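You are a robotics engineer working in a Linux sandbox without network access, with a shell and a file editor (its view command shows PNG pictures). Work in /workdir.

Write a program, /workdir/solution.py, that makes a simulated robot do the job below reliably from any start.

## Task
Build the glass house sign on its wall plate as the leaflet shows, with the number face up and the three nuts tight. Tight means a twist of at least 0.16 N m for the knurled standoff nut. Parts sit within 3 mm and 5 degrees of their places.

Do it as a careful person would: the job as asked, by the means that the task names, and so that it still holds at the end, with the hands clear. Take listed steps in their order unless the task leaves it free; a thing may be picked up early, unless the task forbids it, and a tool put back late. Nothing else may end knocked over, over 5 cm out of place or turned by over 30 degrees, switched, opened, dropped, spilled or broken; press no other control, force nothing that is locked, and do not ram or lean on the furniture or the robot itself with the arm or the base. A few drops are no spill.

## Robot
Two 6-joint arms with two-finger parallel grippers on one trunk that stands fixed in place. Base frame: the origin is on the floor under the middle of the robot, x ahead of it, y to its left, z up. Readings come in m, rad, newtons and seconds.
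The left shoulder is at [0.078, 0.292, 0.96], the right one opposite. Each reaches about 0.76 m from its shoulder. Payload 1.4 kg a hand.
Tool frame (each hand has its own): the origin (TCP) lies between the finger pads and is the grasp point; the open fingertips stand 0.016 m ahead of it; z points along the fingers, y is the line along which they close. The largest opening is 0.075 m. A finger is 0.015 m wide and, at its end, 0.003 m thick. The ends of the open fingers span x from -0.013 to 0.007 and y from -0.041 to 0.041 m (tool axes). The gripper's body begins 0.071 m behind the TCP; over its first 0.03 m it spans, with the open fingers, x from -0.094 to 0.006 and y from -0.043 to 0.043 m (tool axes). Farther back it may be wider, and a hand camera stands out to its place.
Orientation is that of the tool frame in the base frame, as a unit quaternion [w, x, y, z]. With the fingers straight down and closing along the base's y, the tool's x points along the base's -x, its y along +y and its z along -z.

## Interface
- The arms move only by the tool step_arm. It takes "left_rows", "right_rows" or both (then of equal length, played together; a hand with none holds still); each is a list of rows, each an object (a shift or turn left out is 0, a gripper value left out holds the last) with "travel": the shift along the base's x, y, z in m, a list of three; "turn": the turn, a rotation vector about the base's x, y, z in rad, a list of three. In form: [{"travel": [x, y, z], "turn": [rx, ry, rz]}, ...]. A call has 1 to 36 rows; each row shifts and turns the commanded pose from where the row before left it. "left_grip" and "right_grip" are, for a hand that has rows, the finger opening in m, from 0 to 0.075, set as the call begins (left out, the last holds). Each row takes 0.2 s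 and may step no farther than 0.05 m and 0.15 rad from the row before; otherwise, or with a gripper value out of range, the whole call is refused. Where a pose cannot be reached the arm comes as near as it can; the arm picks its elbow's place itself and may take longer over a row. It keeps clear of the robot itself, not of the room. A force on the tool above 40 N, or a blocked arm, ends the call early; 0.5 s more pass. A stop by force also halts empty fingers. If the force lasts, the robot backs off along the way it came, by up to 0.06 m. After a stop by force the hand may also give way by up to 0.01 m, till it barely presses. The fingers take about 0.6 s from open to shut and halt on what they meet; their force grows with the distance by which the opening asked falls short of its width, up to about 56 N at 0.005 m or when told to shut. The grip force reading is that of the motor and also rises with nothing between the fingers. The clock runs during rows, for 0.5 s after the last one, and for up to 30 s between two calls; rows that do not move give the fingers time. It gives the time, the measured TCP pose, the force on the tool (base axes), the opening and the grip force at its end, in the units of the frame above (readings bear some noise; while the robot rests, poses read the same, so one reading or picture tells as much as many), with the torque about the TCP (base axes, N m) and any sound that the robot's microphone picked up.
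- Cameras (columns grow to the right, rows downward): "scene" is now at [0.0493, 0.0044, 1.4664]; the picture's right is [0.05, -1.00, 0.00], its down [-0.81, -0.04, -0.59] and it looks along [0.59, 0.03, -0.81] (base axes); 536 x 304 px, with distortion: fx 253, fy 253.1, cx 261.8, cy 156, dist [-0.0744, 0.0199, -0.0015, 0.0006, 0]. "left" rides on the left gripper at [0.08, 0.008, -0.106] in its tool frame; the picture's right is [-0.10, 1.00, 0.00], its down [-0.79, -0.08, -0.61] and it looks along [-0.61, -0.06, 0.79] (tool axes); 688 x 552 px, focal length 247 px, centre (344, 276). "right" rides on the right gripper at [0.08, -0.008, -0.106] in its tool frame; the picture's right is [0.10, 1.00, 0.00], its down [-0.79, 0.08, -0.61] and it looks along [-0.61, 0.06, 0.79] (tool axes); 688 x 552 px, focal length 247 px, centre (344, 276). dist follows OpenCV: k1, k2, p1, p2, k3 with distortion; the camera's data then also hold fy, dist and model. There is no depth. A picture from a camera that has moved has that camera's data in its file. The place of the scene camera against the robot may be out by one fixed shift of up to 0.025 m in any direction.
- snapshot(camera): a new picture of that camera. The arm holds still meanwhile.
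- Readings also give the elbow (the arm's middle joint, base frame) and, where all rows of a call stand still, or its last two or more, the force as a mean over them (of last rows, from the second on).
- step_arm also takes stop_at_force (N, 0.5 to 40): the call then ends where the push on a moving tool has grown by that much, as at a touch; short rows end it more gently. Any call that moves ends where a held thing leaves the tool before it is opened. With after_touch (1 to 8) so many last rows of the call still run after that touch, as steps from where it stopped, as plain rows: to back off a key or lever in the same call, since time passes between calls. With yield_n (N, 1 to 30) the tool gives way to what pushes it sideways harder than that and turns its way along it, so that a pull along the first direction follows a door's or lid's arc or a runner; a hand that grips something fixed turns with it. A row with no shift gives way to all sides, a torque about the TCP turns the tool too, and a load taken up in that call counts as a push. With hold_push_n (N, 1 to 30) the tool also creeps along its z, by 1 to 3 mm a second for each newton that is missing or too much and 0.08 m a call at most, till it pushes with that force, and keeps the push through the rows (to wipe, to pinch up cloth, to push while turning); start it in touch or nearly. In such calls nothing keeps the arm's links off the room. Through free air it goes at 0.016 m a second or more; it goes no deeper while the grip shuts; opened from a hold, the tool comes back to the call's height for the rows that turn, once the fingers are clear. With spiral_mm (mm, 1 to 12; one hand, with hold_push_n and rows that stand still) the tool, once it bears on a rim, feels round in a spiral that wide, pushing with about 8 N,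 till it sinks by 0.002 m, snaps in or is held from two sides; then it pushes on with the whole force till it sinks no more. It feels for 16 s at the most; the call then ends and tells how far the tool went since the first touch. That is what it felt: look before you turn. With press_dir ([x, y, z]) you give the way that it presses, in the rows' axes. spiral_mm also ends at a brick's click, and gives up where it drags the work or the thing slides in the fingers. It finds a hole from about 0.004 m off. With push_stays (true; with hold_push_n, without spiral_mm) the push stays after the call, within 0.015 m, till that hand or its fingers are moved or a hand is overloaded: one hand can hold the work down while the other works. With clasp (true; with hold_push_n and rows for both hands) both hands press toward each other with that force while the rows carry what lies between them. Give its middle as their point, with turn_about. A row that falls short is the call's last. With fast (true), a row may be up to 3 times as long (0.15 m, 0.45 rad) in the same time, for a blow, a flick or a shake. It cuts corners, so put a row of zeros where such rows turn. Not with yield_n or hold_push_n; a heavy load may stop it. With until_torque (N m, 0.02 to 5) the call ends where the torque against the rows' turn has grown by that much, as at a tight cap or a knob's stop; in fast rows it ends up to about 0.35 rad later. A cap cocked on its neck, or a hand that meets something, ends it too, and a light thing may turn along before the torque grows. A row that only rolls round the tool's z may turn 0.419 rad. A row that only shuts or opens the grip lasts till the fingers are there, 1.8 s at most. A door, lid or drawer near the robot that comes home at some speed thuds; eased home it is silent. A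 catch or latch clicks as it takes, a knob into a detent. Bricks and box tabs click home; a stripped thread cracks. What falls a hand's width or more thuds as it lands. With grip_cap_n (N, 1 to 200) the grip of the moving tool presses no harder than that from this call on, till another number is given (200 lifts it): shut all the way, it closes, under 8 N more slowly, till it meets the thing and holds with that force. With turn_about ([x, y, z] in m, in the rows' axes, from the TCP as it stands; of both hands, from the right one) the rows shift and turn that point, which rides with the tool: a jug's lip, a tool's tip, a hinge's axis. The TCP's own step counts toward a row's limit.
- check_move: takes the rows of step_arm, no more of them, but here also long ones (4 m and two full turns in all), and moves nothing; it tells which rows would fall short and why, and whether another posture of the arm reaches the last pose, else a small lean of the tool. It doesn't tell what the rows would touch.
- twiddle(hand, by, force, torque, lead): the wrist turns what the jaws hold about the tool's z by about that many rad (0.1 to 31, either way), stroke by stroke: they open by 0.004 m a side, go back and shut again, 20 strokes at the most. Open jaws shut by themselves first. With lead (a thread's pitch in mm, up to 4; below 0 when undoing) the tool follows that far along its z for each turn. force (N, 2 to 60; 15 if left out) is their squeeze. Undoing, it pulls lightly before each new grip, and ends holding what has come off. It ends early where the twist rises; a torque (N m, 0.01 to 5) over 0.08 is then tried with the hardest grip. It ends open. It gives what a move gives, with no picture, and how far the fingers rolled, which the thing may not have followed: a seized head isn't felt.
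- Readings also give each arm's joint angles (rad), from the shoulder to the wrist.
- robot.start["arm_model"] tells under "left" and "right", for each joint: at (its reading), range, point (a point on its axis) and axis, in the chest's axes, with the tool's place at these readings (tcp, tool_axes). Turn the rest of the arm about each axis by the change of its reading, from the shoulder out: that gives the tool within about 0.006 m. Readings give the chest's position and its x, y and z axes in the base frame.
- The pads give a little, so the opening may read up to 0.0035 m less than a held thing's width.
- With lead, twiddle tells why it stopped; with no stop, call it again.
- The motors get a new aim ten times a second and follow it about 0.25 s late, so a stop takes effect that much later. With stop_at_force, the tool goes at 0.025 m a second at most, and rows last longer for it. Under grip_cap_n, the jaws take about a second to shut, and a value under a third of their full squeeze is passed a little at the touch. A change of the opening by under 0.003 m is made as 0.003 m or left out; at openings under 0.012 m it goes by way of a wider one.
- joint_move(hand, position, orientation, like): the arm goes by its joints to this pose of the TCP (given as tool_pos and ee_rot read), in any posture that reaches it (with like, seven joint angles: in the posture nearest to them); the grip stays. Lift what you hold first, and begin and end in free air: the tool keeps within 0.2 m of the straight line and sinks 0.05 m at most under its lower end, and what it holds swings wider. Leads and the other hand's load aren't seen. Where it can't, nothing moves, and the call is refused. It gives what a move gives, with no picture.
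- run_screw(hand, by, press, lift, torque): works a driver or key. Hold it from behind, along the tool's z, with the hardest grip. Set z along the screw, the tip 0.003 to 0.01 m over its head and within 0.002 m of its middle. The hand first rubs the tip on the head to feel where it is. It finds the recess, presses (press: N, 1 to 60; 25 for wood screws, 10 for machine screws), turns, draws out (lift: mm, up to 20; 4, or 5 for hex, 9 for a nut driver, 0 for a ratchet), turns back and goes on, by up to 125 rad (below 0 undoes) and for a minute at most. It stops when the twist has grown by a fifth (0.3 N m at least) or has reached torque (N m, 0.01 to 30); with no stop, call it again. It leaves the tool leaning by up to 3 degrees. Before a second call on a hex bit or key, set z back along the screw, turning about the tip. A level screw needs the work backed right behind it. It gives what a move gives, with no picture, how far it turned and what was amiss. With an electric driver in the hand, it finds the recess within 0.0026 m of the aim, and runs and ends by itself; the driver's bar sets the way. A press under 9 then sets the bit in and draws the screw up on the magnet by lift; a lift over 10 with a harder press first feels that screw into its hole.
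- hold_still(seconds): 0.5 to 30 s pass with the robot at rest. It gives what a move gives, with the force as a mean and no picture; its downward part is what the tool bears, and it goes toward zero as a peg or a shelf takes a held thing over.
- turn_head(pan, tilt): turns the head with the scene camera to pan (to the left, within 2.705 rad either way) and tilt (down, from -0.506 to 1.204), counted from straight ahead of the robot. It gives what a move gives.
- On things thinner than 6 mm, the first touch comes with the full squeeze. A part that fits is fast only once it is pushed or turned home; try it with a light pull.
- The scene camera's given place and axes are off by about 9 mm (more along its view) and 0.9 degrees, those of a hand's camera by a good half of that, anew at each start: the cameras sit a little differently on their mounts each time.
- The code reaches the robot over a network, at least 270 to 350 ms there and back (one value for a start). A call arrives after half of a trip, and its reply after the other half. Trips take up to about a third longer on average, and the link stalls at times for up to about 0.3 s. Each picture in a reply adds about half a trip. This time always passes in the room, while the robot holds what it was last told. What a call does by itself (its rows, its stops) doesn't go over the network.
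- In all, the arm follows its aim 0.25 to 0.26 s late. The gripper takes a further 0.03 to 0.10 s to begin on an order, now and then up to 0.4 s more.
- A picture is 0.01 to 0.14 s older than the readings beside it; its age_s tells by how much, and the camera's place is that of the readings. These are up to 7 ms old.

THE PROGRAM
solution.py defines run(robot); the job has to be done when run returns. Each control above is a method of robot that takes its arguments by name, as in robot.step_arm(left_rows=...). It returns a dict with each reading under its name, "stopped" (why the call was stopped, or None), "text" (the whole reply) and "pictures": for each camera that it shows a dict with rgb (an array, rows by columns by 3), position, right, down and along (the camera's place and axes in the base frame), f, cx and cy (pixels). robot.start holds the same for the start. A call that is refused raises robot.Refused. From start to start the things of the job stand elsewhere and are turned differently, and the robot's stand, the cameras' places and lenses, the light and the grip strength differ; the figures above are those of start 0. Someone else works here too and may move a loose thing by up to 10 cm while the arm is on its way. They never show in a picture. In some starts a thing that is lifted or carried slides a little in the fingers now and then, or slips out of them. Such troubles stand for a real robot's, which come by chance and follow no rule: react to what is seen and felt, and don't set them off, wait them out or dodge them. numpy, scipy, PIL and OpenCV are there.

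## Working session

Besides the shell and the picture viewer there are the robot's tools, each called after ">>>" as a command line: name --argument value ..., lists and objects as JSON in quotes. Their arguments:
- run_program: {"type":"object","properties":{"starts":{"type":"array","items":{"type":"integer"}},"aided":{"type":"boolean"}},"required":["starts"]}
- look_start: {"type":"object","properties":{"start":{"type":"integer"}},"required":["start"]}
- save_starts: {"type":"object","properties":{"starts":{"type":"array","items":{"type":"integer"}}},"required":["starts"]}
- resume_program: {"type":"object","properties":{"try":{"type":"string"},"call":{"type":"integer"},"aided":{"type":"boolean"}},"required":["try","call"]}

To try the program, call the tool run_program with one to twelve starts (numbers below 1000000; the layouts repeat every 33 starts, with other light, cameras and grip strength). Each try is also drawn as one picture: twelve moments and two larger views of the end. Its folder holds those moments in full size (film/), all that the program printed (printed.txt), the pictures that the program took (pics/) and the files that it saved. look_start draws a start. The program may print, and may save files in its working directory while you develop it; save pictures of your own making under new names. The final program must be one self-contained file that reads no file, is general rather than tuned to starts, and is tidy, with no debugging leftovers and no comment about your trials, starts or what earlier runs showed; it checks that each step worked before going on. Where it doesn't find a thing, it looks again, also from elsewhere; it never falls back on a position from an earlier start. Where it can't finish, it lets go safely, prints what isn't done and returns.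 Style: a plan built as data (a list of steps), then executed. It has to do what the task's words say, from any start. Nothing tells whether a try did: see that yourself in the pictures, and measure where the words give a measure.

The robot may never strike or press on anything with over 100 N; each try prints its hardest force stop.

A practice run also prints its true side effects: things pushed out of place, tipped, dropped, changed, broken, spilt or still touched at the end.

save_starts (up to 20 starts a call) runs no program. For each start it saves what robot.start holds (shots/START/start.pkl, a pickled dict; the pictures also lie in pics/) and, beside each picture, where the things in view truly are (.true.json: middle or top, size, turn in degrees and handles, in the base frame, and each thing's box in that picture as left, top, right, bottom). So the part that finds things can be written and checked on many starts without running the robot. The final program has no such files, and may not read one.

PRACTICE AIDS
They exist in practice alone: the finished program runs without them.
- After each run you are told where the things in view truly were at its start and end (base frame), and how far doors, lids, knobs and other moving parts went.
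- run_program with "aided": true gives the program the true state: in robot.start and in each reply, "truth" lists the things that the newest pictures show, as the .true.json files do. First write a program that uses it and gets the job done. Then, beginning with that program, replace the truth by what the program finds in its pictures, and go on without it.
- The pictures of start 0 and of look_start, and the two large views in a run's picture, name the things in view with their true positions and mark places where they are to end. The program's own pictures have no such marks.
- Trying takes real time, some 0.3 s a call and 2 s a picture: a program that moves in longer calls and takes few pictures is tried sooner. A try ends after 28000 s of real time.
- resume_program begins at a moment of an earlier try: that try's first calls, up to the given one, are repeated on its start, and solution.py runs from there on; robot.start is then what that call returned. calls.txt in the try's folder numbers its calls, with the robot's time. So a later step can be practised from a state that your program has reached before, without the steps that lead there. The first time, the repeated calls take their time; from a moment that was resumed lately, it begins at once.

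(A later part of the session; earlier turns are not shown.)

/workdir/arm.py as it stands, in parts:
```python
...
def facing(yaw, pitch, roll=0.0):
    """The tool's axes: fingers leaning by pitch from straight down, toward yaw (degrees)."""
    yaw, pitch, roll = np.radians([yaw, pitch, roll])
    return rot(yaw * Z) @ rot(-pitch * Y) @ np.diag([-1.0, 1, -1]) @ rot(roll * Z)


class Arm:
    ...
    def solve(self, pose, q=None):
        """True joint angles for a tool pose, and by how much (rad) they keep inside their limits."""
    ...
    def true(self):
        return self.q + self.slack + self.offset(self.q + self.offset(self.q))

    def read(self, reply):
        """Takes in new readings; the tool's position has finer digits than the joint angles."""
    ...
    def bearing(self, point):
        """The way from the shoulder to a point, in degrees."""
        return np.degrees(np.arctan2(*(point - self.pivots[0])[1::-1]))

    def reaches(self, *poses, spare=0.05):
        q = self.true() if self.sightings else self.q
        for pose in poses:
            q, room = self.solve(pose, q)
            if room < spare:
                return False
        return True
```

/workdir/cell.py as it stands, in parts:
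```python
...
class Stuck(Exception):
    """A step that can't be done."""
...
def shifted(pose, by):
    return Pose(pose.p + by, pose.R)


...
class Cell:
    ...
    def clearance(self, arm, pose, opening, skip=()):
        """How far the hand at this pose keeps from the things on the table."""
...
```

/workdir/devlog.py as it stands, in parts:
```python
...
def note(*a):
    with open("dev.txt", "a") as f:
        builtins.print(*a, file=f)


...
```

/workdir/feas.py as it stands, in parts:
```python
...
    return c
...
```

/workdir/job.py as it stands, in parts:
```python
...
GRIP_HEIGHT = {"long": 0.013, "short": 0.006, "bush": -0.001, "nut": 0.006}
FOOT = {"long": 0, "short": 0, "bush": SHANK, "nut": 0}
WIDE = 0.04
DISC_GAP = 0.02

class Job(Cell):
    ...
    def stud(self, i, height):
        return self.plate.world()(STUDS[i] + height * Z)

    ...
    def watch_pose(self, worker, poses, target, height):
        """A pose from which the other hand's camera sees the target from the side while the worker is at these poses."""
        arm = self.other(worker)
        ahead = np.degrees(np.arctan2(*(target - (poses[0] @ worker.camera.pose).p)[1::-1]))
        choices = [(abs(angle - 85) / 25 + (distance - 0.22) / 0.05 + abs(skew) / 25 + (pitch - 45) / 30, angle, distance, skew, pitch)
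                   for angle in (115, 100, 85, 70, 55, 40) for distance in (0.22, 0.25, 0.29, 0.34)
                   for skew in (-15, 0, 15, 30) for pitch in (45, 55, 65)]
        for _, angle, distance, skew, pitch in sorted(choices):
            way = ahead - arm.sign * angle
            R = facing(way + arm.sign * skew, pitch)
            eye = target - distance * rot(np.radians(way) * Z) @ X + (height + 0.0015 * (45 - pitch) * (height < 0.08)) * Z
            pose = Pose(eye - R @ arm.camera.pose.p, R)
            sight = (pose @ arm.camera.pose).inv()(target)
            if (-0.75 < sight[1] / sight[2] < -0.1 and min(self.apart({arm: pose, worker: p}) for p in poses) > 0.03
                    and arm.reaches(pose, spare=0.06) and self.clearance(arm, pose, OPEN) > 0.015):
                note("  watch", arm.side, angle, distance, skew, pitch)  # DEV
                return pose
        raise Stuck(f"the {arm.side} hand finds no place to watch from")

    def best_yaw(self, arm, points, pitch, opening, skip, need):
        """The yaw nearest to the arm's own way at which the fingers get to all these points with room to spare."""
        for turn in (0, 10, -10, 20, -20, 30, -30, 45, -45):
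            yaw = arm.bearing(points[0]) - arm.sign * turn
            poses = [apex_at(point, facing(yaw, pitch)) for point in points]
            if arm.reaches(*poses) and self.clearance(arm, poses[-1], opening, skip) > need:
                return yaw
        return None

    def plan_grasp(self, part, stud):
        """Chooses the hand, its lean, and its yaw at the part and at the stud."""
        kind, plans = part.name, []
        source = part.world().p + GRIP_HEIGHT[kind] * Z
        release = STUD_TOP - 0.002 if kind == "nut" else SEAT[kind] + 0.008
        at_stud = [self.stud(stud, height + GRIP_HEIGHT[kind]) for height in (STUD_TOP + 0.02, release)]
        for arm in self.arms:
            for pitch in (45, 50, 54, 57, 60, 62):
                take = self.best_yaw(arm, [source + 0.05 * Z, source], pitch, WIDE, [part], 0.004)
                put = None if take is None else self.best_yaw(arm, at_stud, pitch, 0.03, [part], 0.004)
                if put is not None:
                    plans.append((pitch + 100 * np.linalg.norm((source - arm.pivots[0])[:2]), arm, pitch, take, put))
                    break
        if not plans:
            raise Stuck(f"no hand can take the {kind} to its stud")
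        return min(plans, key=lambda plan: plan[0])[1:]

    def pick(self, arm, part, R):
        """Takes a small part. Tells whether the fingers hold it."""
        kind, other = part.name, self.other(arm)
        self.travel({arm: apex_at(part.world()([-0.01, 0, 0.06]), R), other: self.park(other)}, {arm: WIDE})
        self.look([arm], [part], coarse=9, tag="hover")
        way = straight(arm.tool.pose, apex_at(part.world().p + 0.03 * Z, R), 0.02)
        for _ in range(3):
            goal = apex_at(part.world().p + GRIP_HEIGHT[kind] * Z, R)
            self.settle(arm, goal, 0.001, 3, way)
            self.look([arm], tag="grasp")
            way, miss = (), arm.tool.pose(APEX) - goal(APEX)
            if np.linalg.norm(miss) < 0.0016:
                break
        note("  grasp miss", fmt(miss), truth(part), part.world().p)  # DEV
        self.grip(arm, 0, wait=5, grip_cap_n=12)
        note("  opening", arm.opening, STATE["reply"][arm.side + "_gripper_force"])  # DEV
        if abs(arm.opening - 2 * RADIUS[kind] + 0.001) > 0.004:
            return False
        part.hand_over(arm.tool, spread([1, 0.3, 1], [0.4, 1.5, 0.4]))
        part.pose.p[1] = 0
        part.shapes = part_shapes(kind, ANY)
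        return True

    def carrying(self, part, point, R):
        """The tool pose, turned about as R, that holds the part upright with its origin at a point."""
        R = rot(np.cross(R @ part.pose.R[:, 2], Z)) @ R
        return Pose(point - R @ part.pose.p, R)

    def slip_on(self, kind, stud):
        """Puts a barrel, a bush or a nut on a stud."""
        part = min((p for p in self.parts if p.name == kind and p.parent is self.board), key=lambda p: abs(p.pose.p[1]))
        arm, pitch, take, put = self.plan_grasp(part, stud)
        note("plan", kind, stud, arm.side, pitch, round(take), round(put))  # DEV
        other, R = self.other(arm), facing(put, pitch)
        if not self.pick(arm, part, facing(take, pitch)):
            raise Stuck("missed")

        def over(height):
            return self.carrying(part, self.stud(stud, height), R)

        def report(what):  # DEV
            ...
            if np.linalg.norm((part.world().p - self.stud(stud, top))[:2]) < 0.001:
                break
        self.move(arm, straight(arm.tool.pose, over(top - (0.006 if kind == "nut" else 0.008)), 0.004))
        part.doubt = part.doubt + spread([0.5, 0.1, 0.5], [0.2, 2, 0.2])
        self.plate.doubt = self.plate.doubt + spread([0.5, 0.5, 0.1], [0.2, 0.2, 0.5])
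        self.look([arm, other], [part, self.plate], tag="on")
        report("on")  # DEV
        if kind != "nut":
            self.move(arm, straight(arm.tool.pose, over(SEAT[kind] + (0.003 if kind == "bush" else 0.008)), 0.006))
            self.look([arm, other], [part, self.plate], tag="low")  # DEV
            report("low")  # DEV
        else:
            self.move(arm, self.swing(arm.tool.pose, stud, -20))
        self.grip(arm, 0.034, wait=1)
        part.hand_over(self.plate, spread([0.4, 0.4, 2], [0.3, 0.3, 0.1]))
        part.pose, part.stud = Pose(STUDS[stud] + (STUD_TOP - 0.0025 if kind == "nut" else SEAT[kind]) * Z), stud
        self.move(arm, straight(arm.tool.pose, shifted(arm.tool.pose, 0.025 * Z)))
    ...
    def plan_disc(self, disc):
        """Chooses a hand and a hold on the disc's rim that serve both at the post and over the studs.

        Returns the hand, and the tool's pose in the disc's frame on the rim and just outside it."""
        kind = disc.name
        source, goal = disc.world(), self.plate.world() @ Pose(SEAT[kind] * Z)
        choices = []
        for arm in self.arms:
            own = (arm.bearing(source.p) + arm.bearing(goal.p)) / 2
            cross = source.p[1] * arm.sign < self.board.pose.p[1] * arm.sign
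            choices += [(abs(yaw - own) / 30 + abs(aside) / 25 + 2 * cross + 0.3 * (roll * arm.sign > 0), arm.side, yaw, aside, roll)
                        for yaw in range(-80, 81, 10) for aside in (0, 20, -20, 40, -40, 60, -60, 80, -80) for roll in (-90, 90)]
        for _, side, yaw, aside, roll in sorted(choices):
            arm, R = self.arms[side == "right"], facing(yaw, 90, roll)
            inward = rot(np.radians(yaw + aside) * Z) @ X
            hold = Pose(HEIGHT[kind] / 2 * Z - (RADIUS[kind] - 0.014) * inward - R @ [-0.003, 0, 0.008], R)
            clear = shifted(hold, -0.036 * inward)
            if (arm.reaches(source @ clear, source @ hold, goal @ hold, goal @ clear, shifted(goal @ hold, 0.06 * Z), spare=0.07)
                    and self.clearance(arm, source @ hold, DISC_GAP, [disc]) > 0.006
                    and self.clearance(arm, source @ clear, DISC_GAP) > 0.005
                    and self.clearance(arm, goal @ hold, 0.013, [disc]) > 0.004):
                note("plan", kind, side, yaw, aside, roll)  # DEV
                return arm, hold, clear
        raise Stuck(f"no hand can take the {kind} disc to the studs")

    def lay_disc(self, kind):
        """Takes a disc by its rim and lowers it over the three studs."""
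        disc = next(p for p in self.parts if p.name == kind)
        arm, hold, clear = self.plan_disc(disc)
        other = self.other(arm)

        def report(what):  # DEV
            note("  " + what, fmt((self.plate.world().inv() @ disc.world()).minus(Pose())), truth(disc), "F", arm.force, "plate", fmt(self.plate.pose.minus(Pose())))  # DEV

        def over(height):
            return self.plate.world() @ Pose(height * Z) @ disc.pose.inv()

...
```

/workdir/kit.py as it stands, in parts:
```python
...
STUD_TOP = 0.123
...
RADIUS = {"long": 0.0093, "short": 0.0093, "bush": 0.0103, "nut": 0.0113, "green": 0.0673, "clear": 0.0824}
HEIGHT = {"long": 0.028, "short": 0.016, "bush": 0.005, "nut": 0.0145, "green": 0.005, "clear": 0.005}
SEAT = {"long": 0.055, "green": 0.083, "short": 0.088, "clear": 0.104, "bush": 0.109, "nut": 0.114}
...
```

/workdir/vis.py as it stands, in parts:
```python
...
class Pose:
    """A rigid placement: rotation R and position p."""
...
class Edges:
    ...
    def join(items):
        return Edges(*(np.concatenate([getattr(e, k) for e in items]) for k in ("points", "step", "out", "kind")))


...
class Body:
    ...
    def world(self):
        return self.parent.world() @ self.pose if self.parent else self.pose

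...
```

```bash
        self.travel({arm: shifted(disc.world() @ clear, 0.04 * Z), other: self.park(other)}, {arm: DISC_GAP})
        self.look([arm], [disc], coarse=15, tag="disc hover")
        self.settle(arm, disc.world() @ clear, 0.002, 2, straight(arm.tool.pose, disc.world() @ clear)[:-1])
        self.look([arm], [disc], coarse=6, tag="disc near")
        way = straight(arm.tool.pose, disc.world() @ clear)[-1:] + straight(disc.world() @ clear, disc.world() @ hold)[:-1]
        self.settle(arm, disc.world() @ hold, 0.001, 3, way)
        self.look([arm], [disc], tag="disc at")
        note("  grasp miss", fmt(arm.tool.pose.minus(disc.world() @ hold)), truth(disc))  # DEV
        self.grip(arm, 0, wait=4, grip_cap_n=200)
        note("  opening", arm.opening, STATE["reply"][arm.side + "_gripper_force"])  # DEV
        disc.hand_over(arm.tool, spread([1.5, 1, 1.5], [2, 1, 2]))
        self.look([arm], [disc], tag="disc shut")  # DEV
        note("  ", truth(disc))  # DEV
        watch = self.watch_pose(arm, [over(STUD_TOP + 0.03), over(SEAT[kind])], self.plate.world()(STUD_TOP * Z), 0.12)
        self.travel({arm: over(STUD_TOP + 0.024), other: watch}, {other: OPEN}, pace=0.025)
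        self.look([arm, other], [disc, self.plate], coarse=12, tag="disc over")
        report("over")  # DEV
        for _ in range(6):
            self.settle(arm, over(STUD_TOP + 0.007))
            self.look([arm, other], [disc, self.plate], tag="disc align")
            report("align")  # DEV
            miss = (self.plate.world().inv() @ disc.world())(STUDS) - STUDS
            if np.linalg.norm(miss[:, :2], axis=1).max() < 0.0012 and np.ptp(miss[:, 2]) < 0.002:
                break
        for height in (STUD_TOP - 0.009, SEAT[kind] + 0.004, SEAT[kind] - 0.001):
            self.move(arm, straight(arm.tool.pose, over(height), 0.005))
            disc.doubt = disc.doubt + spread(0.3, 0.5)
            self.look([arm, other], [disc, self.plate], tag="disc down")
            report("down")  # DEV
        away = arm.tool.pose.R @ hold.R.T @ (clear.p - hold.p)
        self.grip(arm, 0.013)
        disc.hand_over(self.plate, spread([1, 1, 1], [0.5, 0.5, 1]))
        disc.pose = Pose([*disc.pose.p[:2], SEAT[kind]], rot(rotvec(disc.pose.R) * Z))
        self.move(arm, straight(arm.tool.pose, shifted(arm.tool.pose, away), 0.006))
        self.look([arm, other], [disc, self.plate], tag="disc done")
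        report("done")  # DEV
E
cat > solution.py <<'E'
import os
os.environ['OMP_NUM_THREADS']=os.environ['OPENBLAS_NUM_THREADS']='1'
import sys; sys.path.insert(0,'/workdir')
from job import *
import traceback
PLAN=[('calibrate',),('survey',)]+[('slip_on','long',i) for i in range(3)]+[('lay_disc','green')]+[('slip_on','short',i) for i in range(3)]+[('lay_disc','clear')]+[('slip_on','bush',i) for i in range(3)]
def run(robot):
    c=Job(Spy(robot))
    C=np.array([t for t in robot.start['truth'] if 'green' in t['name']][0]['centre'])-[0.02,0.235,0.0625]; C[2]=0.76
    c.board.pose=Pose(C)
    try:
        for i,(name,*args) in enumerate(PLAN):
            getattr(c,name)(*args)
            checkpoint(c,'%02d'%(i+1))
    except Exception: note(traceback.format_exc())
E
cat > feas.py <<'E'
from job import *
import job,json,sys
job.note=lambda *a: out.append(' '.join(map(str,a)))
class R: pass
def cell(s,off=None):
    r=R(); r.start=pickle.load(open(f'shots/{s}/start.pkl','rb')); c=Job(r)
    T=sum([json.load(open(f'shots/{s}/pics/000_{k}.true.json'))['things'] for k in('scene','left','right')],[])
    C=np.array([t for t in T if 'green' in t['name']][0]['centre'])-[0.02,0.235,0.062]; C[2]=0.76; c.board.pose=Pose(C)
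    for a in c.arms:
        a.q=a.solve(c.park(a),a.q)[0]
        a.sightings=[(a.q,np.zeros(6) if off is None else off())]
    return c
if __name__=='__main__':
  seen=set(); rng=np.random.default_rng(int(sys.argv[1]))
  for s in range(33):
    c=cell(s,(lambda:np.radians(rng.normal(size=6)*[1,1.5,2,2.5,1.5,1.5])) if int(sys.argv[1]) else None); key=tuple(c.board.pose.p.round(2))
    if key in seen: continue
    seen.add(key); out=[]; t=time.time()
    for kind in ('long','green','short','clear','bush','nut'):
        out.append('|'+kind)
        for i,part in enumerate(sorted([p for p in c.parts if p.name==kind],key=lambda p:abs(p.pose.p[1]))):
            try:
                if kind in POSTS:
                    arm,hold,clear=c.plan_disc(part); g=c.plate.world()@Pose(SEAT[kind]*Z)@hold
                    part.parent=arm.tool; part.pose=hold.inv()
                    c.watch_pose(arm,[shifted(g,0.05*Z),g],c.plate.world()(STUD_TOP*Z),0.12)
                else:
                    arm,pitch,take,put=c.plan_grasp(part,i); out.append(f'{arm.side[0]}{pitch}')
                    n=len(out); P=[apex_at(c.stud(i,STUD_TOP+d),facing(put,pitch)) for d in(0.026,-0.01)]
                    c.watch_pose(arm,P,c.stud(i,STUD_TOP),0.045); out[n]=','.join(out[n].split()[2:4])
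            except Stuck as e: out.append('FAIL:'+str(e)[:22])
            part.parent=c.plate; part.pose=Pose(SEAT[kind]*Z+(0 if kind in POSTS else STUDS[i]))
    print(s,key[:2],' '.join(out).replace('plan ','').replace('  watch',''),round(time.time()-t))
E
export OMP_NUM_THREADS=1; python3 feas.py 0
```

```text
0 (0.6, 0.0) |long l50 85,0.25 l45 85,0.25 l45 85,0.25 |green green left -40 -60 -90  right 85 0.22 0 45 |short l50 85,0.25 l45 85,0.25 l45 85,0.25 |clear clear right 60 -20 90  left 85 0.22 0 45 |bush r50 85,0.25 r45 85,0.25 r45 85,0.25 |nut r50 85,0.25 r45 85,0.25 r45 85,0.25 2
1 (0.5, 0.0) |long l45 85,0.25 l45 85,0.25 l45 85,0.25 |green FAIL:no hand can take the g |short l45 85,0.25 l45 85,0.25 l45 85,0.25 |clear clear right 60 60 90  left 85 0.22 0 45 |bush r45 85,0.25 r45 85,0.25 r45 85,0.25 |nut r45 85,0.25 r45 85,0.25 r45 85,0.25 2
2 (0.55, 0.0) |long l45 85,0.25 l45 85,0.25 l45 85,0.25 |green green left -50 -60 -90  right 85 0.22 0 45 |short l45 85,0.25 l45 85,0.25 l45 85,0.25 |clear clear right 40 60 90  left 85 0.22 0 45 |bush r45 85,0.25 r45 85,0.25 r45 85,0.25 |nut r45 85,0.25 r45 85,0.25 r45 85,0.25 1
3 (0.6, -0.1) |long r45 85,0.25 l45 85,0.25 l54 85,0.25 |green green left -40 -60 -90  right 85 0.22 0 45 |short r45 85,0.25 l45 85,0.25 r45 85,0.25 |clear clear right 40 40 90  left 85 0.22 0 45 |bush r45 85,0.25 r45 85,0.25 r45 85,0.25 |nut r45 85,0.25 r45 85,0.25 r45 85,0.25 2
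4 (0.65, -0.05) |long r54 85,0.25 l45 85,0.25 l54 85,0.25 |green green left -50 40 -90  right 70 0.22 0 45 |short r54 85,0.25 l45 85,0.25 l54 85,0.25 |clear clear right 40 0 90  left 70 0.22 0 45 |bush r54 85,0.25 r45 85,0.25 r45 85,0.25 |nut r54 85,0.25 r45 85,0.25 r45 85,0.25 3
6 (0.6, 0.1) |long l45 85,0.25 l45 85,0.25 l45 85,0.25 |green green left -40 -60 -90  right 85 0.22 0 45 |short l45 85,0.25 l45 85,0.25 l45 85,0.25 |clear clear right 60 -20 90  left 85 0.22 0 45 |bush l45 85,0.25 l45 85,0.25 r45 85,0.25 |nut l45 85,0.25 r54 85,0.25 r45 85,0.25 2
7 (0.55, 0.05) |long l45 85,0.25 l45 85,0.25 l45 85,0.25 |green green left -50 -60 -90  right 85 0.22 0 45 |short l45 85,0.25 l45 85,0.25 l45 85,0.25 |clear clear right 40 60 90  left 85 0.22 0 45 |bush r45 85,0.25 r45 85,0.25 r45 85,0.25 |nut r45 85,0.25 r45 85,0.25 r45 85,0.25 1
8 (0.6, 0.05) |long l45 85,0.25 l45 85,0.25 l45 85,0.25 |green green left -40 -60 -90  right 85 0.22 0 45 |short l45 85,0.25 l45 85,0.25 l45 85,0.25 |clear clear right 60 -20 90  left 85 0.22 0 45 |bush l45 85,0.25 r45 85,0.25 r45 85,0.25 |nut r54 85,0.25 r45 85,0.25 r45 85,0.25 2
17 (0.6, -0.05) |long l54 85,0.25 l45 85,0.25 l45 85,0.25 |green green left -40 -60 -90  right 85 0.22 0 45 |short r45 85,0.25 l45 85,0.25 l45 85,0.25 |clear clear right 40 40 90  left 85 0.22 0 45 |bush r45 85,0.25 r45 85,0.25 r45 85,0.25 |nut r45 85,0.25 r45 85,0.25 r45 85,0.25 2
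26 (0.5, 0.1) |long l45 85,0.25 l45 85,0.25 l45 85,0.25 |green FAIL:no hand can take the g |short l45 85,0.25 l45 85,0.25 l45 85,0.25 |clear clear right 70 40 90  left 85 0.22 0 45 |bush l45 85,0.25 r45 85,0.25 r45 85,0.25 |nut r45 85,0.25 r45 85,0.25 r45 85,0.25 3
28 (0.65, 0.0) |long FAIL:no hand can take the l l45 85,0.25 l50 85,0.25 |green green left -40 20 -90  right 70 0.22 0 45 |short l57 85,0.25 l45 85,0.25 l50 85,0.25 |clear clear right 40 0 90  left 70 0.22 0 45 |bush r57 85,0.25 r50 85,0.25 r45 85,0.25 |nut r57 85,0.25 r50 85,0.25 r45 85,0.25 2
31 (0.65, 0.1) |long l50 85,0.25 l45 85,0.25 l45 85,0.25 |green green left -50 40 -90  right 70 0.22 0 55 |short l50 85,0.25 l45 85,0.25 l45 85,0.25 |clear clear right 40 0 90  left 70 0.22 0 45 |bush l50 85,0.25 l45 85,0.25 r50 85,0.25 |nut l50 85,0.25 r60 85,0.25 r50 85,0.25 3
```

```bash
cd /workdir && export OMP_NUM_THREADS=1 && cat > feas2.py <<'E'
from feas import *
for s in (1,2):
  c=cell(s); disc=[p for p in c.parts if p.name=='green'][0]; kind='green'
  for i,part in enumerate(c.parts[:3]): part.parent=c.plate; part.pose=Pose(SEAT['long']*Z+STUDS[i])
  source, goal = disc.world(), c.plate.world() @ Pose(SEAT[kind] * Z); res=[]
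  for arm in c.arms:
    for yaw in range(-100,101,10):
        for aside in range(-120,121,20):
            for roll in (-90,90):
              for spin in (0,):
                R=facing(yaw,90,roll); inward = rot(np.radians(yaw + aside) * Z) @ X
                hold = Pose(HEIGHT[kind] / 2 * Z - (RADIUS[kind] - 0.014) * inward - R @ [-0.003, 0, 0.008], R); clear = shifted(hold, -0.036 * inward)
                q=arm.true(); m=[]
                for P in (source @ clear, source @ hold, goal @ hold, goal @ clear):
                    q,r=arm.solve(P,q); m.append(r)
                    if r<-0.15: break
                if min(m)>-0.15: res.append((round(min(m),2),arm.side,yaw,aside,roll,np.round(m,2),np.round([c.clearance(arm, source @ hold, DISC_GAP, [disc]),c.clearance(arm, source @ clear, DISC_GAP),c.clearance(arm, goal @ hold, 0.013, [disc])],4)*1e3))
  for r in sorted([r for r in res if r[-1].min()>0],key=lambda r:-r[0])[:12]: print(s,*r)
E
python3 feas2.py
```

```text
1 0.1 left -50 -100 -90 [0.27 0.14 0.1  0.19] [ 9.7 11.6  3.1]
1 0.04 left -50 -80 -90 [0.23 0.11 0.04 0.1 ] [ 9.6 11.6  3.1]
1 -0.0 left -40 -100 -90 [ 0.14  0.02 -0.    0.07] [ 9.7 11.3  7. ]
1 -0.02 left -50 -60 -90 [ 0.16  0.07 -0.02  0.  ] [6.9 8.8 6.7]
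1 -0.06 left -40 -80 -90 [ 0.08 -0.02 -0.06 -0.03] [ 9.5 11.7 10.4]
1 -0.09 left -70 -40 90 [-0.09 -0.03 -0.07 -0.05] [ 9.8 11.5  9.4]
1 -0.1 left -60 -60 90 [ 0.01 -0.09 -0.1  -0.07] [ 9.8 11.9  0.7]
1 -0.1 left -30 -100 -90 [ 0.01 -0.1  -0.09 -0.04] [ 9.7 11.6  3.7]
1 -0.11 left -50 -40 -90 [ 0.06  0.01 -0.09 -0.11] [5.5 8.9 7.1]
1 -0.13 right 20 -40 -90 [ 0.42  0.41 -0.1  -0.13] [ 6.1  7.5 15.4]
1 -0.14 left -40 -60 -90 [-0.   -0.07 -0.13 -0.14] [ 7.1  8.5 10.2]
2 0.27 left -50 -100 -90 [0.39 0.33 0.27 0.37] [ 9.7 11.6  3.1]
2 0.22 left -50 -80 -90 [0.34 0.29 0.22 0.28] [ 9.6 11.6  3.1]
2 0.17 left -40 -100 -90 [0.32 0.2  0.17 0.25] [ 9.7 11.3  7. ]
2 0.16 left -50 -60 -90 [0.29 0.25 0.16 0.18] [6.9 8.8 6.7]
2 0.11 left -40 -80 -90 [0.26 0.16 0.11 0.15] [ 9.5 11.7 10.4]
2 0.08 left -30 -100 -90 [0.19 0.08 0.08 0.13] [ 9.7 11.6  3.7]
2 0.07 left -60 -60 90 [0.17 0.09 0.07 0.1 ] [ 9.8 11.9  0.7]
2 0.07 left -50 -40 -90 [0.23 0.18 0.09 0.07] [5.5 8.9 7.1]
2 0.04 left -40 -60 -90 [0.17 0.1  0.04 0.04] [ 7.1  8.5 10.2]
2 0.02 left -30 -80 -90 [0.11 0.03 0.02 0.03] [ 9.6 11.5  6.8]
2 -0.0 left -70 -60 90 [-0.    0.04  0.17  0.23] [ 9.8 11.9  7. ]
2 -0.01 left -60 -40 90 [ 0.1   0.03  0.   -0.01] [10.  12.2  2.4]
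```

```bash
cd /workdir && export OMP_NUM_THREADS=1 && python3 - <<'E'
s=open('job.py').read()
a=s.index("    def plan_grasp("); b=s.index("    def pick(")
s=s[:a]+'''    def plan_grasp(self, part, stud):
        """Chooses the hand, its lean, its yaw at the part and at the stud, and the height at which it lets go."""
        kind = part.name
        source = part.world().p + GRIP_HEIGHT[kind] * Z
        choices = [(pitch + 100 * np.linalg.norm((source - arm.pivots[0])[:2]) + 1000 * release, arm.side, pitch, release)
                   for arm in self.arms for pitch in (45, 50, 54, 57, 60, 62) for release in RELEASE[kind]]
        for spare in (0.07, 0.02, -0.05):
            for _, side, pitch, release in sorted(choices):
                arm = self.arms[side == "right"]
                at_stud = [self.stud(stud, height + GRIP_HEIGHT[kind]) for height in (STUD_TOP + 0.02, release)]
                take = self.best_yaw(arm, [source + 0.05 * Z, source], pitch, WIDE, part, 0.05)
                put = None if take is None else self.best_yaw(arm, at_stud, pitch, 0.03, part, spare)
                if put is not None:
                    return arm, pitch, take, put, release
        raise Stuck(f"no hand can take the {kind} to its stud")

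'''+s[b:]
s=s.replace("def best_yaw(self, arm, points, pitch, opening, skip, need):","def best_yaw(self, arm, points, pitch, opening, part, spare):")
s=s.replace("if arm.reaches(*poses) and self.clearance(arm, poses[-1], opening, skip) > need:","if arm.reaches(*poses, spare=spare) and self.clearance(arm, poses[-1], opening, [part]) > 0.004:")
s=s.replace('WIDE = 0.04\n','''# Heights at which a part may be let go on its stud, the best first.
RELEASE = {"long": (0.063, 0.073, 0.088), "short": (0.094, 0.104), "bush": (0.113,), "nut": (0.1205,)}
WIDE = 0.04
''')
s=s.replace("arm, pitch, take, put = self.plan_grasp","arm, pitch, take, put, release = self.plan_grasp").replace("round(take), round(put))","round(take), round(put), release)")
s=s.replace('over(SEAT[kind] + (0.003 if kind == "bush" else 0.008))','over(release)')
s=s.replace("            return self.carrying(part, self.stud(stud, height), R)","            return arm.eased(self.carrying(part, self.stud(stud, height), R), self.stud(stud, height))")
s=s.replace("            return self.plate.world() @ Pose(height * Z) @ disc.pose.inv()","            place = self.plate.world() @ Pose(height * Z)\n            return arm.eased(place @ disc.pose.inv(), place.p)")
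a=s.index("            choices += [(abs(yaw - own)"); b=s.index("    def lay_disc(")
s=s[:a]+'''            choices += [(abs(yaw - own) / 30 + abs(aside) / 25 + 2 * cross, arm.side, yaw, aside, roll)
                        for yaw in range(-80, 81, 5) for aside in (0, 20, -20, 40, -40, 60, -60, 80, -80, 100, -100) for roll in (-90, 90)]
        best, most = None, -0.1
        for _, side, yaw, aside, roll in sorted(choices):
            arm, R = self.arms[side == "right"], facing(yaw, 90, roll)
            inward = rot(np.radians(yaw + aside) * Z) @ X
            hold = Pose(HEIGHT[kind] / 2 * Z - (RADIUS[kind] - 0.014) * inward - R @ [-0.003, 0, 0.008], R)
            clear = shifted(hold, -0.036 * inward)
            room = arm.room([goal @ hold, goal @ clear, shifted(goal @ hold, 0.06 * Z), source @ clear, source @ hold], most)
            if (room > most and self.clearance(arm, goal @ hold, 0.013, [disc]) > 0.004
                    and self.clearance(arm, source @ hold, DISC_GAP, [disc]) > 0.005
                    and self.clearance(arm, source @ clear, DISC_GAP) > 0.005):
                best, most = (arm, hold, clear), room + 0.01
                chosen = (side, yaw, aside, roll, round(room, 2))  # DEV
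                if room > 0.07:
                    break
        if best is None:
            raise Stuck(f"no hand can take the {kind} disc to the studs")
        note("plan", kind, *chosen)  # DEV
        return best

'''+s[b:]
s=s.replace("arm.reaches(*poses, spare=spare)","arm.room(poses, spare) > spare").replace("arm.reaches(pose, spare=0.06)","arm.room([pose]) > 0.06")
open('job.py','w').write(s)
s=open('arm.py').read()
a=s.index("    def reaches(")
s=s[:a]+'''    def room(self, poses, enough=0.0):
        """How far (rad) the joints keep inside their limits at these poses; it gives up once that is not enough."""
        q, least = self.solve(Pose([0.5, 0.2 * self.sign, 0.9], facing(0, 60)), self.zero)[0] if self.home is None else self.home, 1.0
        for pose in poses:
            q, room = self.solve(pose, q)
            least = min(least, room)
            if least <= enough:
                break
        return least

    def eased(self, pose, pivot):
        """The pose, leaned about a pivot by as little as brings it within reach."""
        across = rot(np.radians(self.bearing(pose([0, 0, -0.186]))) * Z) @ Y
        for lean in sorted(np.radians(np.arange(-10, 10.1, 0.5)), key=abs):
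            leaned = Pose(pivot, rot(lean * across)) @ Pose(-pivot) @ pose
            if self.room([leaned]) > 0.015:
                return leaned
        return pose
'''
s=s.replace("self.solve(Pose([0.5, 0.2 * self.sign, 0.9], facing(0, 60)), self.zero)[0] if self.home is None else self.home, 1.0","np.array([0, 0.5, 1.8, -0.2, 1.57, 0]), 1.0")
open('arm.py','w').write(s)
s=open('feas.py').read()
s=s.replace("arm,pitch,take,put=c.plan_grasp(part,i); out.append(f'{arm.side[0]}{pitch}')","arm,pitch,take,put,rel=c.plan_grasp(part,i); out.append(f'{arm.side[0]}{pitch}'+('' if rel==RELEASE[kind][0] else '^'))").replace("out[n]=','.join(out[n].split()[2:4])","out[n]=out[n].split()[2].replace('85','')")
open('feas.py','w').write(s)
E
python3 feas.py 1 & python3 feas.py 2 > tmp/f2.txt; wait; grep -E "FAIL|\(0.5,|0.65" tmp/f2.txt
```

```text
0 (0.6, 0.0) |long l50  l45  l45  |green green left -50 -40 -90 0.27  right 85 0.22 0 45 |short l50  l45  l45  |clear clear right 60 -20 90 0.1  left 85 0.22 0 45 |bush FAIL:no hand can take the b FAIL:no hand can take the b FAIL:no hand can take the b |nut r50  r45  r45  5
1 (0.5, 0.0) |long l45  l45  l45  |green green left -45 -100 -90 0.02  right 85 0.22 0 45 |short l45  l45  l45  |clear clear right 60 60 90 0.05  left 85 0.22 0 45 |bush FAIL:no hand can take the b FAIL:no hand can take the b FAIL:no hand can take the b |nut r45  r45  r45  11
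2 (0.55, 0.0) |long l45  l45  l45  |green green left -50 -40 -90 0.09  right 85 0.22 0 45 |short l45  l45  l45  |clear clear right 60 60 90 0.1  left 85 0.22 0 45 |bush FAIL:no hand can take the b FAIL:no hand can take the b FAIL:no hand can take the b |nut r45  r45  r45  5
3 (0.6, -0.1) |long r45  l45  l54  |green green left -50 -40 -90 0.28  right 85 0.22 0 45 |short r45  l45  r45  |clear clear right 40 40 90 0.12  left 85 0.22 0 45 |bush FAIL:no hand can take the b FAIL:no hand can take the b FAIL:no hand can take the b |nut r45  r45  r45  5
4 (0.65, -0.05) |long r54  l45  l54  |green green left -40 20 -90 0.1  right 70 0.22 0 45 |short r54  l45  l54  |clear clear right 40 0 90 0.08  left 70 0.22 0 45 |bush FAIL:no hand can take the b FAIL:no hand can take the b FAIL:no hand can take the b |nut r54  r45  r45  5
6 (0.6, 0.1) |long l45  l45  l45  |green green left -50 -40 -90 0.14  right 85 0.22 0 45 |short l45  l45  l45  |clear clear right 60 -20 90 0.1  left 85 0.22 0 45 |bush FAIL:no hand can take the b FAIL:no hand can take the b FAIL:no hand can take the b |nut l45  r54  r45  5
7 (0.55, 0.05) |long l45  l45  l45  |green green left -55 -40 -90 0.08  right 85 0.22 0 45 |short l45  l45  l45  |clear clear right 45 40 90 0.07  left 85 0.22 0 45 |bush FAIL:no hand can take the b FAIL:no hand can take the b FAIL:no hand can take the b |nut r45  r45  r45  4
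8 (0.6, 0.05) |long l45  l45  l45  |green green left -50 -40 -90 0.22  right 85 0.22 0 45 |short l45  l45  l45  |clear clear right 35 40 90 0.08  left 85 0.22 0 45 |bush FAIL:no hand can take the b FAIL:no hand can take the b FAIL:no hand can take the b |nut r54  r45  r45  5
17 (0.6, -0.05) |long l54  l45  l45  |green green left -50 -40 -90 0.19  right 85 0.22 0 45 |short r45  l45  l45  |clear clear right 35 40 90 0.07  left 85 0.22 0 45 |bush FAIL:no hand can take the b FAIL:no hand can take the b FAIL:no hand can take the b |nut r45  r45  r45  5
26 (0.5, 0.1) |long l45  l45  l45  |green green left -45 -100 -90 -0.01  right 85 0.22 0 45 |short l45  l45  l45  |clear clear right 70 20 90 0.08  left 85 0.22 0 45 |bush FAIL:no hand can take the b FAIL:no hand can take the b FAIL:no hand can take the b |nut r45  r45  r45  8
28 (0.65, 0.0) |long l60^  l45  l50  |green green left -40 20 -90 0.08  right 70 0.22 0 45 |short l57  l45  l50  |clear clear right 40 0 90 0.08  left 70 0.22 0 45 |bush FAIL:no hand can take the b FAIL:no hand can take the b FAIL:no hand can take the b |nut r57  r50  r45  5
31 (0.65, 0.1) |long l50  l45  l45  |green green left -40 20 -90 0.07  right 55 0.22 0 55 |short l50  l45  l45  |clear clear right 45 0 90 0.09  left 85 0.22 0 45 |bush FAIL:no hand can take the b FAIL:no hand can take the b FAIL:no hand can take the b |nut l50  r60  r50  4
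0 (0.6, 0.0) |long l50  l45  l45  |green green left -50 -40 -90 0.25  right 85 0.22 0 45 |short l50  l45  l45  |clear clear right 55 -20 90 0.07  left 85 0.22 0 45 |bush FAIL:no hand can take the b FAIL:no hand can take the b FAIL:no hand can take the b |nut r50  r45  r45  5
1 (0.5, 0.0) |long l45  l45  l45  |green green left -45 -100 -90 0.05  right 85 0.22 0 45 |short l45  l45  l45  |clear clear right 60 60 90 0.08  left 85 0.22 0 45 |bush FAIL:no hand can take the b FAIL:no hand can take the b FAIL:no hand can take the b |nut r45  r45  r45  8
2 (0.55, 0.0) |long l45  l45  l45  |green green left -50 -40 -90 0.14  right 85 0.22 0 45 |short l45  l45  l45  |clear clear right 60 60 90 0.12  left 85 0.22 0 45 |bush FAIL:no hand can take the b FAIL:no hand can take the b FAIL:no hand can take the b |nut r45  r45  r45  5
3 (0.6, -0.1) |long r45  l45  l54  |green green left -50 -40 -90 0.31  right 85 0.22 0 45 |short r45  l45  r45  |clear clear right 40 40 90 0.08  left 85 0.22 0 45 |bush FAIL:no hand can take the b FAIL:no hand can take the b FAIL:no hand can take the b |nut r45  r45  r45  5
4 (0.65, -0.05) |long r54  l45  l54  |green green left -40 20 -90 0.13  right 70 0.22 0 45 |short r54  l45  l54  |clear clear right 40 0 90 0.07  left 70 0.22 0 45 |bush FAIL:no hand can take the b FAIL:no hand can take the b FAIL:no hand can take the b |nut r54  r45  r45  5
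6 (0.6, 0.1) |long l45  l45  l45  |green green left -50 -40 -90 0.15  right 85 0.22 0 45 |short l45  l45  l45  |clear clear right 35 40 90 0.08  left 85 0.22 0 45 |bush FAIL:no hand can take the b FAIL:no hand can take the b FAIL:no hand can take the b |nut l45  r54  r45  5
7 (0.55, 0.05) |long l45  l45  l45  |green green left -50 -60 -90 0.12  right 85 0.22 0 45 |short l45  l45  l45  |clear clear right 65 -20 90 0.08  left 85 0.22 0 45 |bush FAIL:no hand can take the b FAIL:no hand can take the b FAIL:no hand can take the b |nut r45  r45  r45  5
8 (0.6, 0.05) |long l45  l45  l45  |green green left -50 -40 -90 0.25  right 85 0.22 0 45 |short l45  l45  l45  |clear clear right 65 -20 90 0.1  left 85 0.22 0 45 |bush FAIL:no hand can take the b FAIL:no hand can take the b FAIL:no hand can take the b |nut r54  r45  r45  5
17 (0.6, -0.05) |long l54  l45  l45  |green green left -50 -40 -90 0.36  right 85 0.22 0 45 |short r45  l45  l45  |clear clear right 40 40 90 0.09  left 85 0.22 0 45 |bush FAIL:no hand can take the b FAIL:no hand can take the b FAIL:no hand can take the b |nut r45  r45  r45  5
26 (0.5, 0.1) |long l45  l45  l45  |green green left -45 -100 -90 0.04  right 85 0.22 0 45 |short l45  l45  l45  |clear clear right 65 40 90 0.15  left 85 0.22 0 45 |bush FAIL:no hand can take the b FAIL:no hand can take the b FAIL:no hand can take the b |nut r45  r45  r45  7
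28 (0.65, 0.0) |long l60^  l45  l50  |green green left -40 20 -90 0.09  right 70 0.22 0 45 |short l57  l45  l50  |clear clear right 40 0 90 0.11  left 70 0.22 0 45 |bush FAIL:no hand can take the b FAIL:no hand can take the b FAIL:no hand can take the b |nut r57  r50  r45  5
31 (0.65, 0.1) |long l50  l45  l45  |green green left -45 20 -90 0.07  right 70 0.22 0 55 |short l50  l45  l45  |clear clear right 40 0 90 0.09  left 70 0.22 0 45 |bush FAIL:no hand can take the b FAIL:no hand can take the b FAIL:no hand can take the b |nut l50  r60  r50  4
```

```bash
cd /workdir && sed -i 's/"bush": (0.113,)/"bush": (0.1143,)/' job.py && sed -i 's/^os.makedirs.*/os.getcwd() == "\/workdir" or os.makedirs("log", exist_ok=True)/' devlog.py
```

```text
(no output)
```

>>> run_program --starts '[0,1]' --aided true

```text
start 0: the program ran to its end; ended at 656 s after 447 calls; force stops 0; side effects: sign plate tipped; sign bush3 on the floor; picture: runs/011_start0/film.png
truly, at the start (base frame, m): green drilled disc middle [0.62, 0.235, 0.822], turned -90.0 degrees; clear number disc middle [0.62, -0.235, 0.822], turned -90.0 degrees; long standoff barrel middle [0.47, 0.206, 0.774], turned 0.0 degrees; short standoff barrel middle [0.47, 0.05, 0.768], turned 0.0 degrees; white nylon bush middle [0.47, -0.05, 0.772], turned 0.0 degrees; long standoff barrel middle [0.47, 0.258, 0.774], turned 0.0 degrees; short standoff barrel middle [0.47, 0.102, 0.768], turned 0.0 degrees; white nylon bush middle [0.47, -0.102, 0.772], turned 0.0 degrees; long standoff barrel middle [0.47, 0.31, 0.774], turned 0.0 degrees; short standoff barrel middle [0.47, 0.154, 0.768], turned 0.0 degrees; white nylon bush middle [0.47, -0.154, 0.772], turned 0.0 degrees; knurled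 standoff nut middle [0.47, -0.206, 0.767], turned 0.0 degrees; knurled standoff nut middle [0.47, -0.258, 0.767], turned 0.0 degrees; knurled standoff nut middle [0.47, -0.31, 0.767], turned 0.0 degrees; steel wall plate middle [0.612, 0.0, 0.847], turned -90.0 degrees; sign work board middle [0.58, 0.0, 0.78], turned -90.0 degrees
truly, at the end (base frame, m): green drilled disc middle [0.73, 0.001, 0.762], turned 58.0 degrees; clear number disc middle [0.563, 0.07, 0.799], turned -56.0 degrees; long standoff barrel middle [0.676, -0.09, 0.772], turned 14.0 degrees; white nylon bush middle [0.643, -0.004, 0.814], turned -10.0 degrees; short standoff barrel middle [0.543, 0.058, 0.769], turned 149.0 degrees; white nylon bush middle [0.466, 0.187, 0.764], turned -127.0 degrees; long standoff barrel middle [0.59, -0.1, 0.772], turned -175.0 degrees; short standoff barrel middle [0.517, -0.06, 0.769], turned -76.0 degrees; knurled standoff nut middle [0.47, -0.206, 0.767], turned 0.0 degrees; knurled standoff nut middle [0.47, -0.258, 0.767], turned 0.0 degrees; knurled standoff nut middle [0.47, -0.31, 0.767], turned 0.0 degrees; steel wall plate middle [0.646, -0.113, 0.788], turned 169.0 degrees; sign work board middle [0.58, 0.0, 0.78], turned -90.0 degrees; house sign leaflet middle [0.913, 0.041, 0.873], turned -95.0 degrees

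start 1: the program ran to its end; ended at 470 s after 300 calls; force stops 0; side effects: sign number is still touched; picture: runs/011_start1/film.png
truly, at the start (base frame, m): green drilled disc middle [0.52, 0.235, 0.822], turned -90.0 degrees; clear number disc middle [0.52, -0.235, 0.822], turned -90.0 degrees; long standoff barrel middle [0.37, 0.206, 0.774], turned 0.0 degrees; short standoff barrel middle [0.37, 0.05, 0.768], turned 0.0 degrees; white nylon bush middle [0.37, -0.05, 0.772], turned 0.0 degrees; long standoff barrel middle [0.37, 0.258, 0.774], turned 0.0 degrees; short standoff barrel middle [0.37, 0.102, 0.768], turned 0.0 degrees; white nylon bush middle [0.37, -0.102, 0.772], turned 0.0 degrees; long standoff barrel middle [0.37, 0.31, 0.774], turned 0.0 degrees; short standoff barrel middle [0.37, 0.154, 0.768], turned 0.0 degrees; white nylon bush middle [0.37, -0.154, 0.772], turned 0.0 degrees; knurled standoff nut middle [0.37, -0.206, 0.767], turned 0.0 degrees; knurled standoff nut middle [0.37, -0.258, 0.767], turned 0.0 degrees; knurled standoff nut middle [0.37, -0.31, 0.767], turned 0.0 degrees; steel wall plate middle [0.512, 0.0, 0.847], turned -90.0 degrees; sign work board middle [0.48, 0.0, 0.78], turned -90.0 degrees
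truly, at the end (base frame, m): green drilled disc middle [0.503, 0.001, 0.846], turned -91.0 degrees; clear number disc middle [0.502, -0.003, 0.867], turned -90.0 degrees; long standoff barrel middle [0.55, 0.0, 0.83], turned -16.0 degrees; short standoff barrel middle [0.551, -0.001, 0.857], turned 4.0 degrees; white nylon bush middle [0.37, -0.05, 0.772], turned 0.0 degrees; long standoff barrel middle [0.475, 0.044, 0.83], turned -32.0 degrees; short standoff barrel middle [0.475, 0.044, 0.857], turned 2.0 degrees; white nylon bush middle [0.37, -0.102, 0.772], turned 0.0 degrees; long standoff barrel middle [0.475, -0.043, 0.83], turned -40.0 degrees; short standoff barrel middle [0.476, -0.044, 0.857], turned 4.0 degrees; white nylon bush middle [0.37, -0.154, 0.772], turned 0.0 degrees; knurled standoff nut middle [0.37, -0.206, 0.767], turned 0.0 degrees; knurled standoff nut middle [0.37, -0.258, 0.767], turned 0.0 degrees; knurled standoff nut middle [0.37, -0.31, 0.767], turned 0.0 degrees; steel wall plate middle [0.513, 0.0, 0.847], turned -90.0 degrees; sign work board middle [0.48, 0.0, 0.78], turned -90.0 degrees
```

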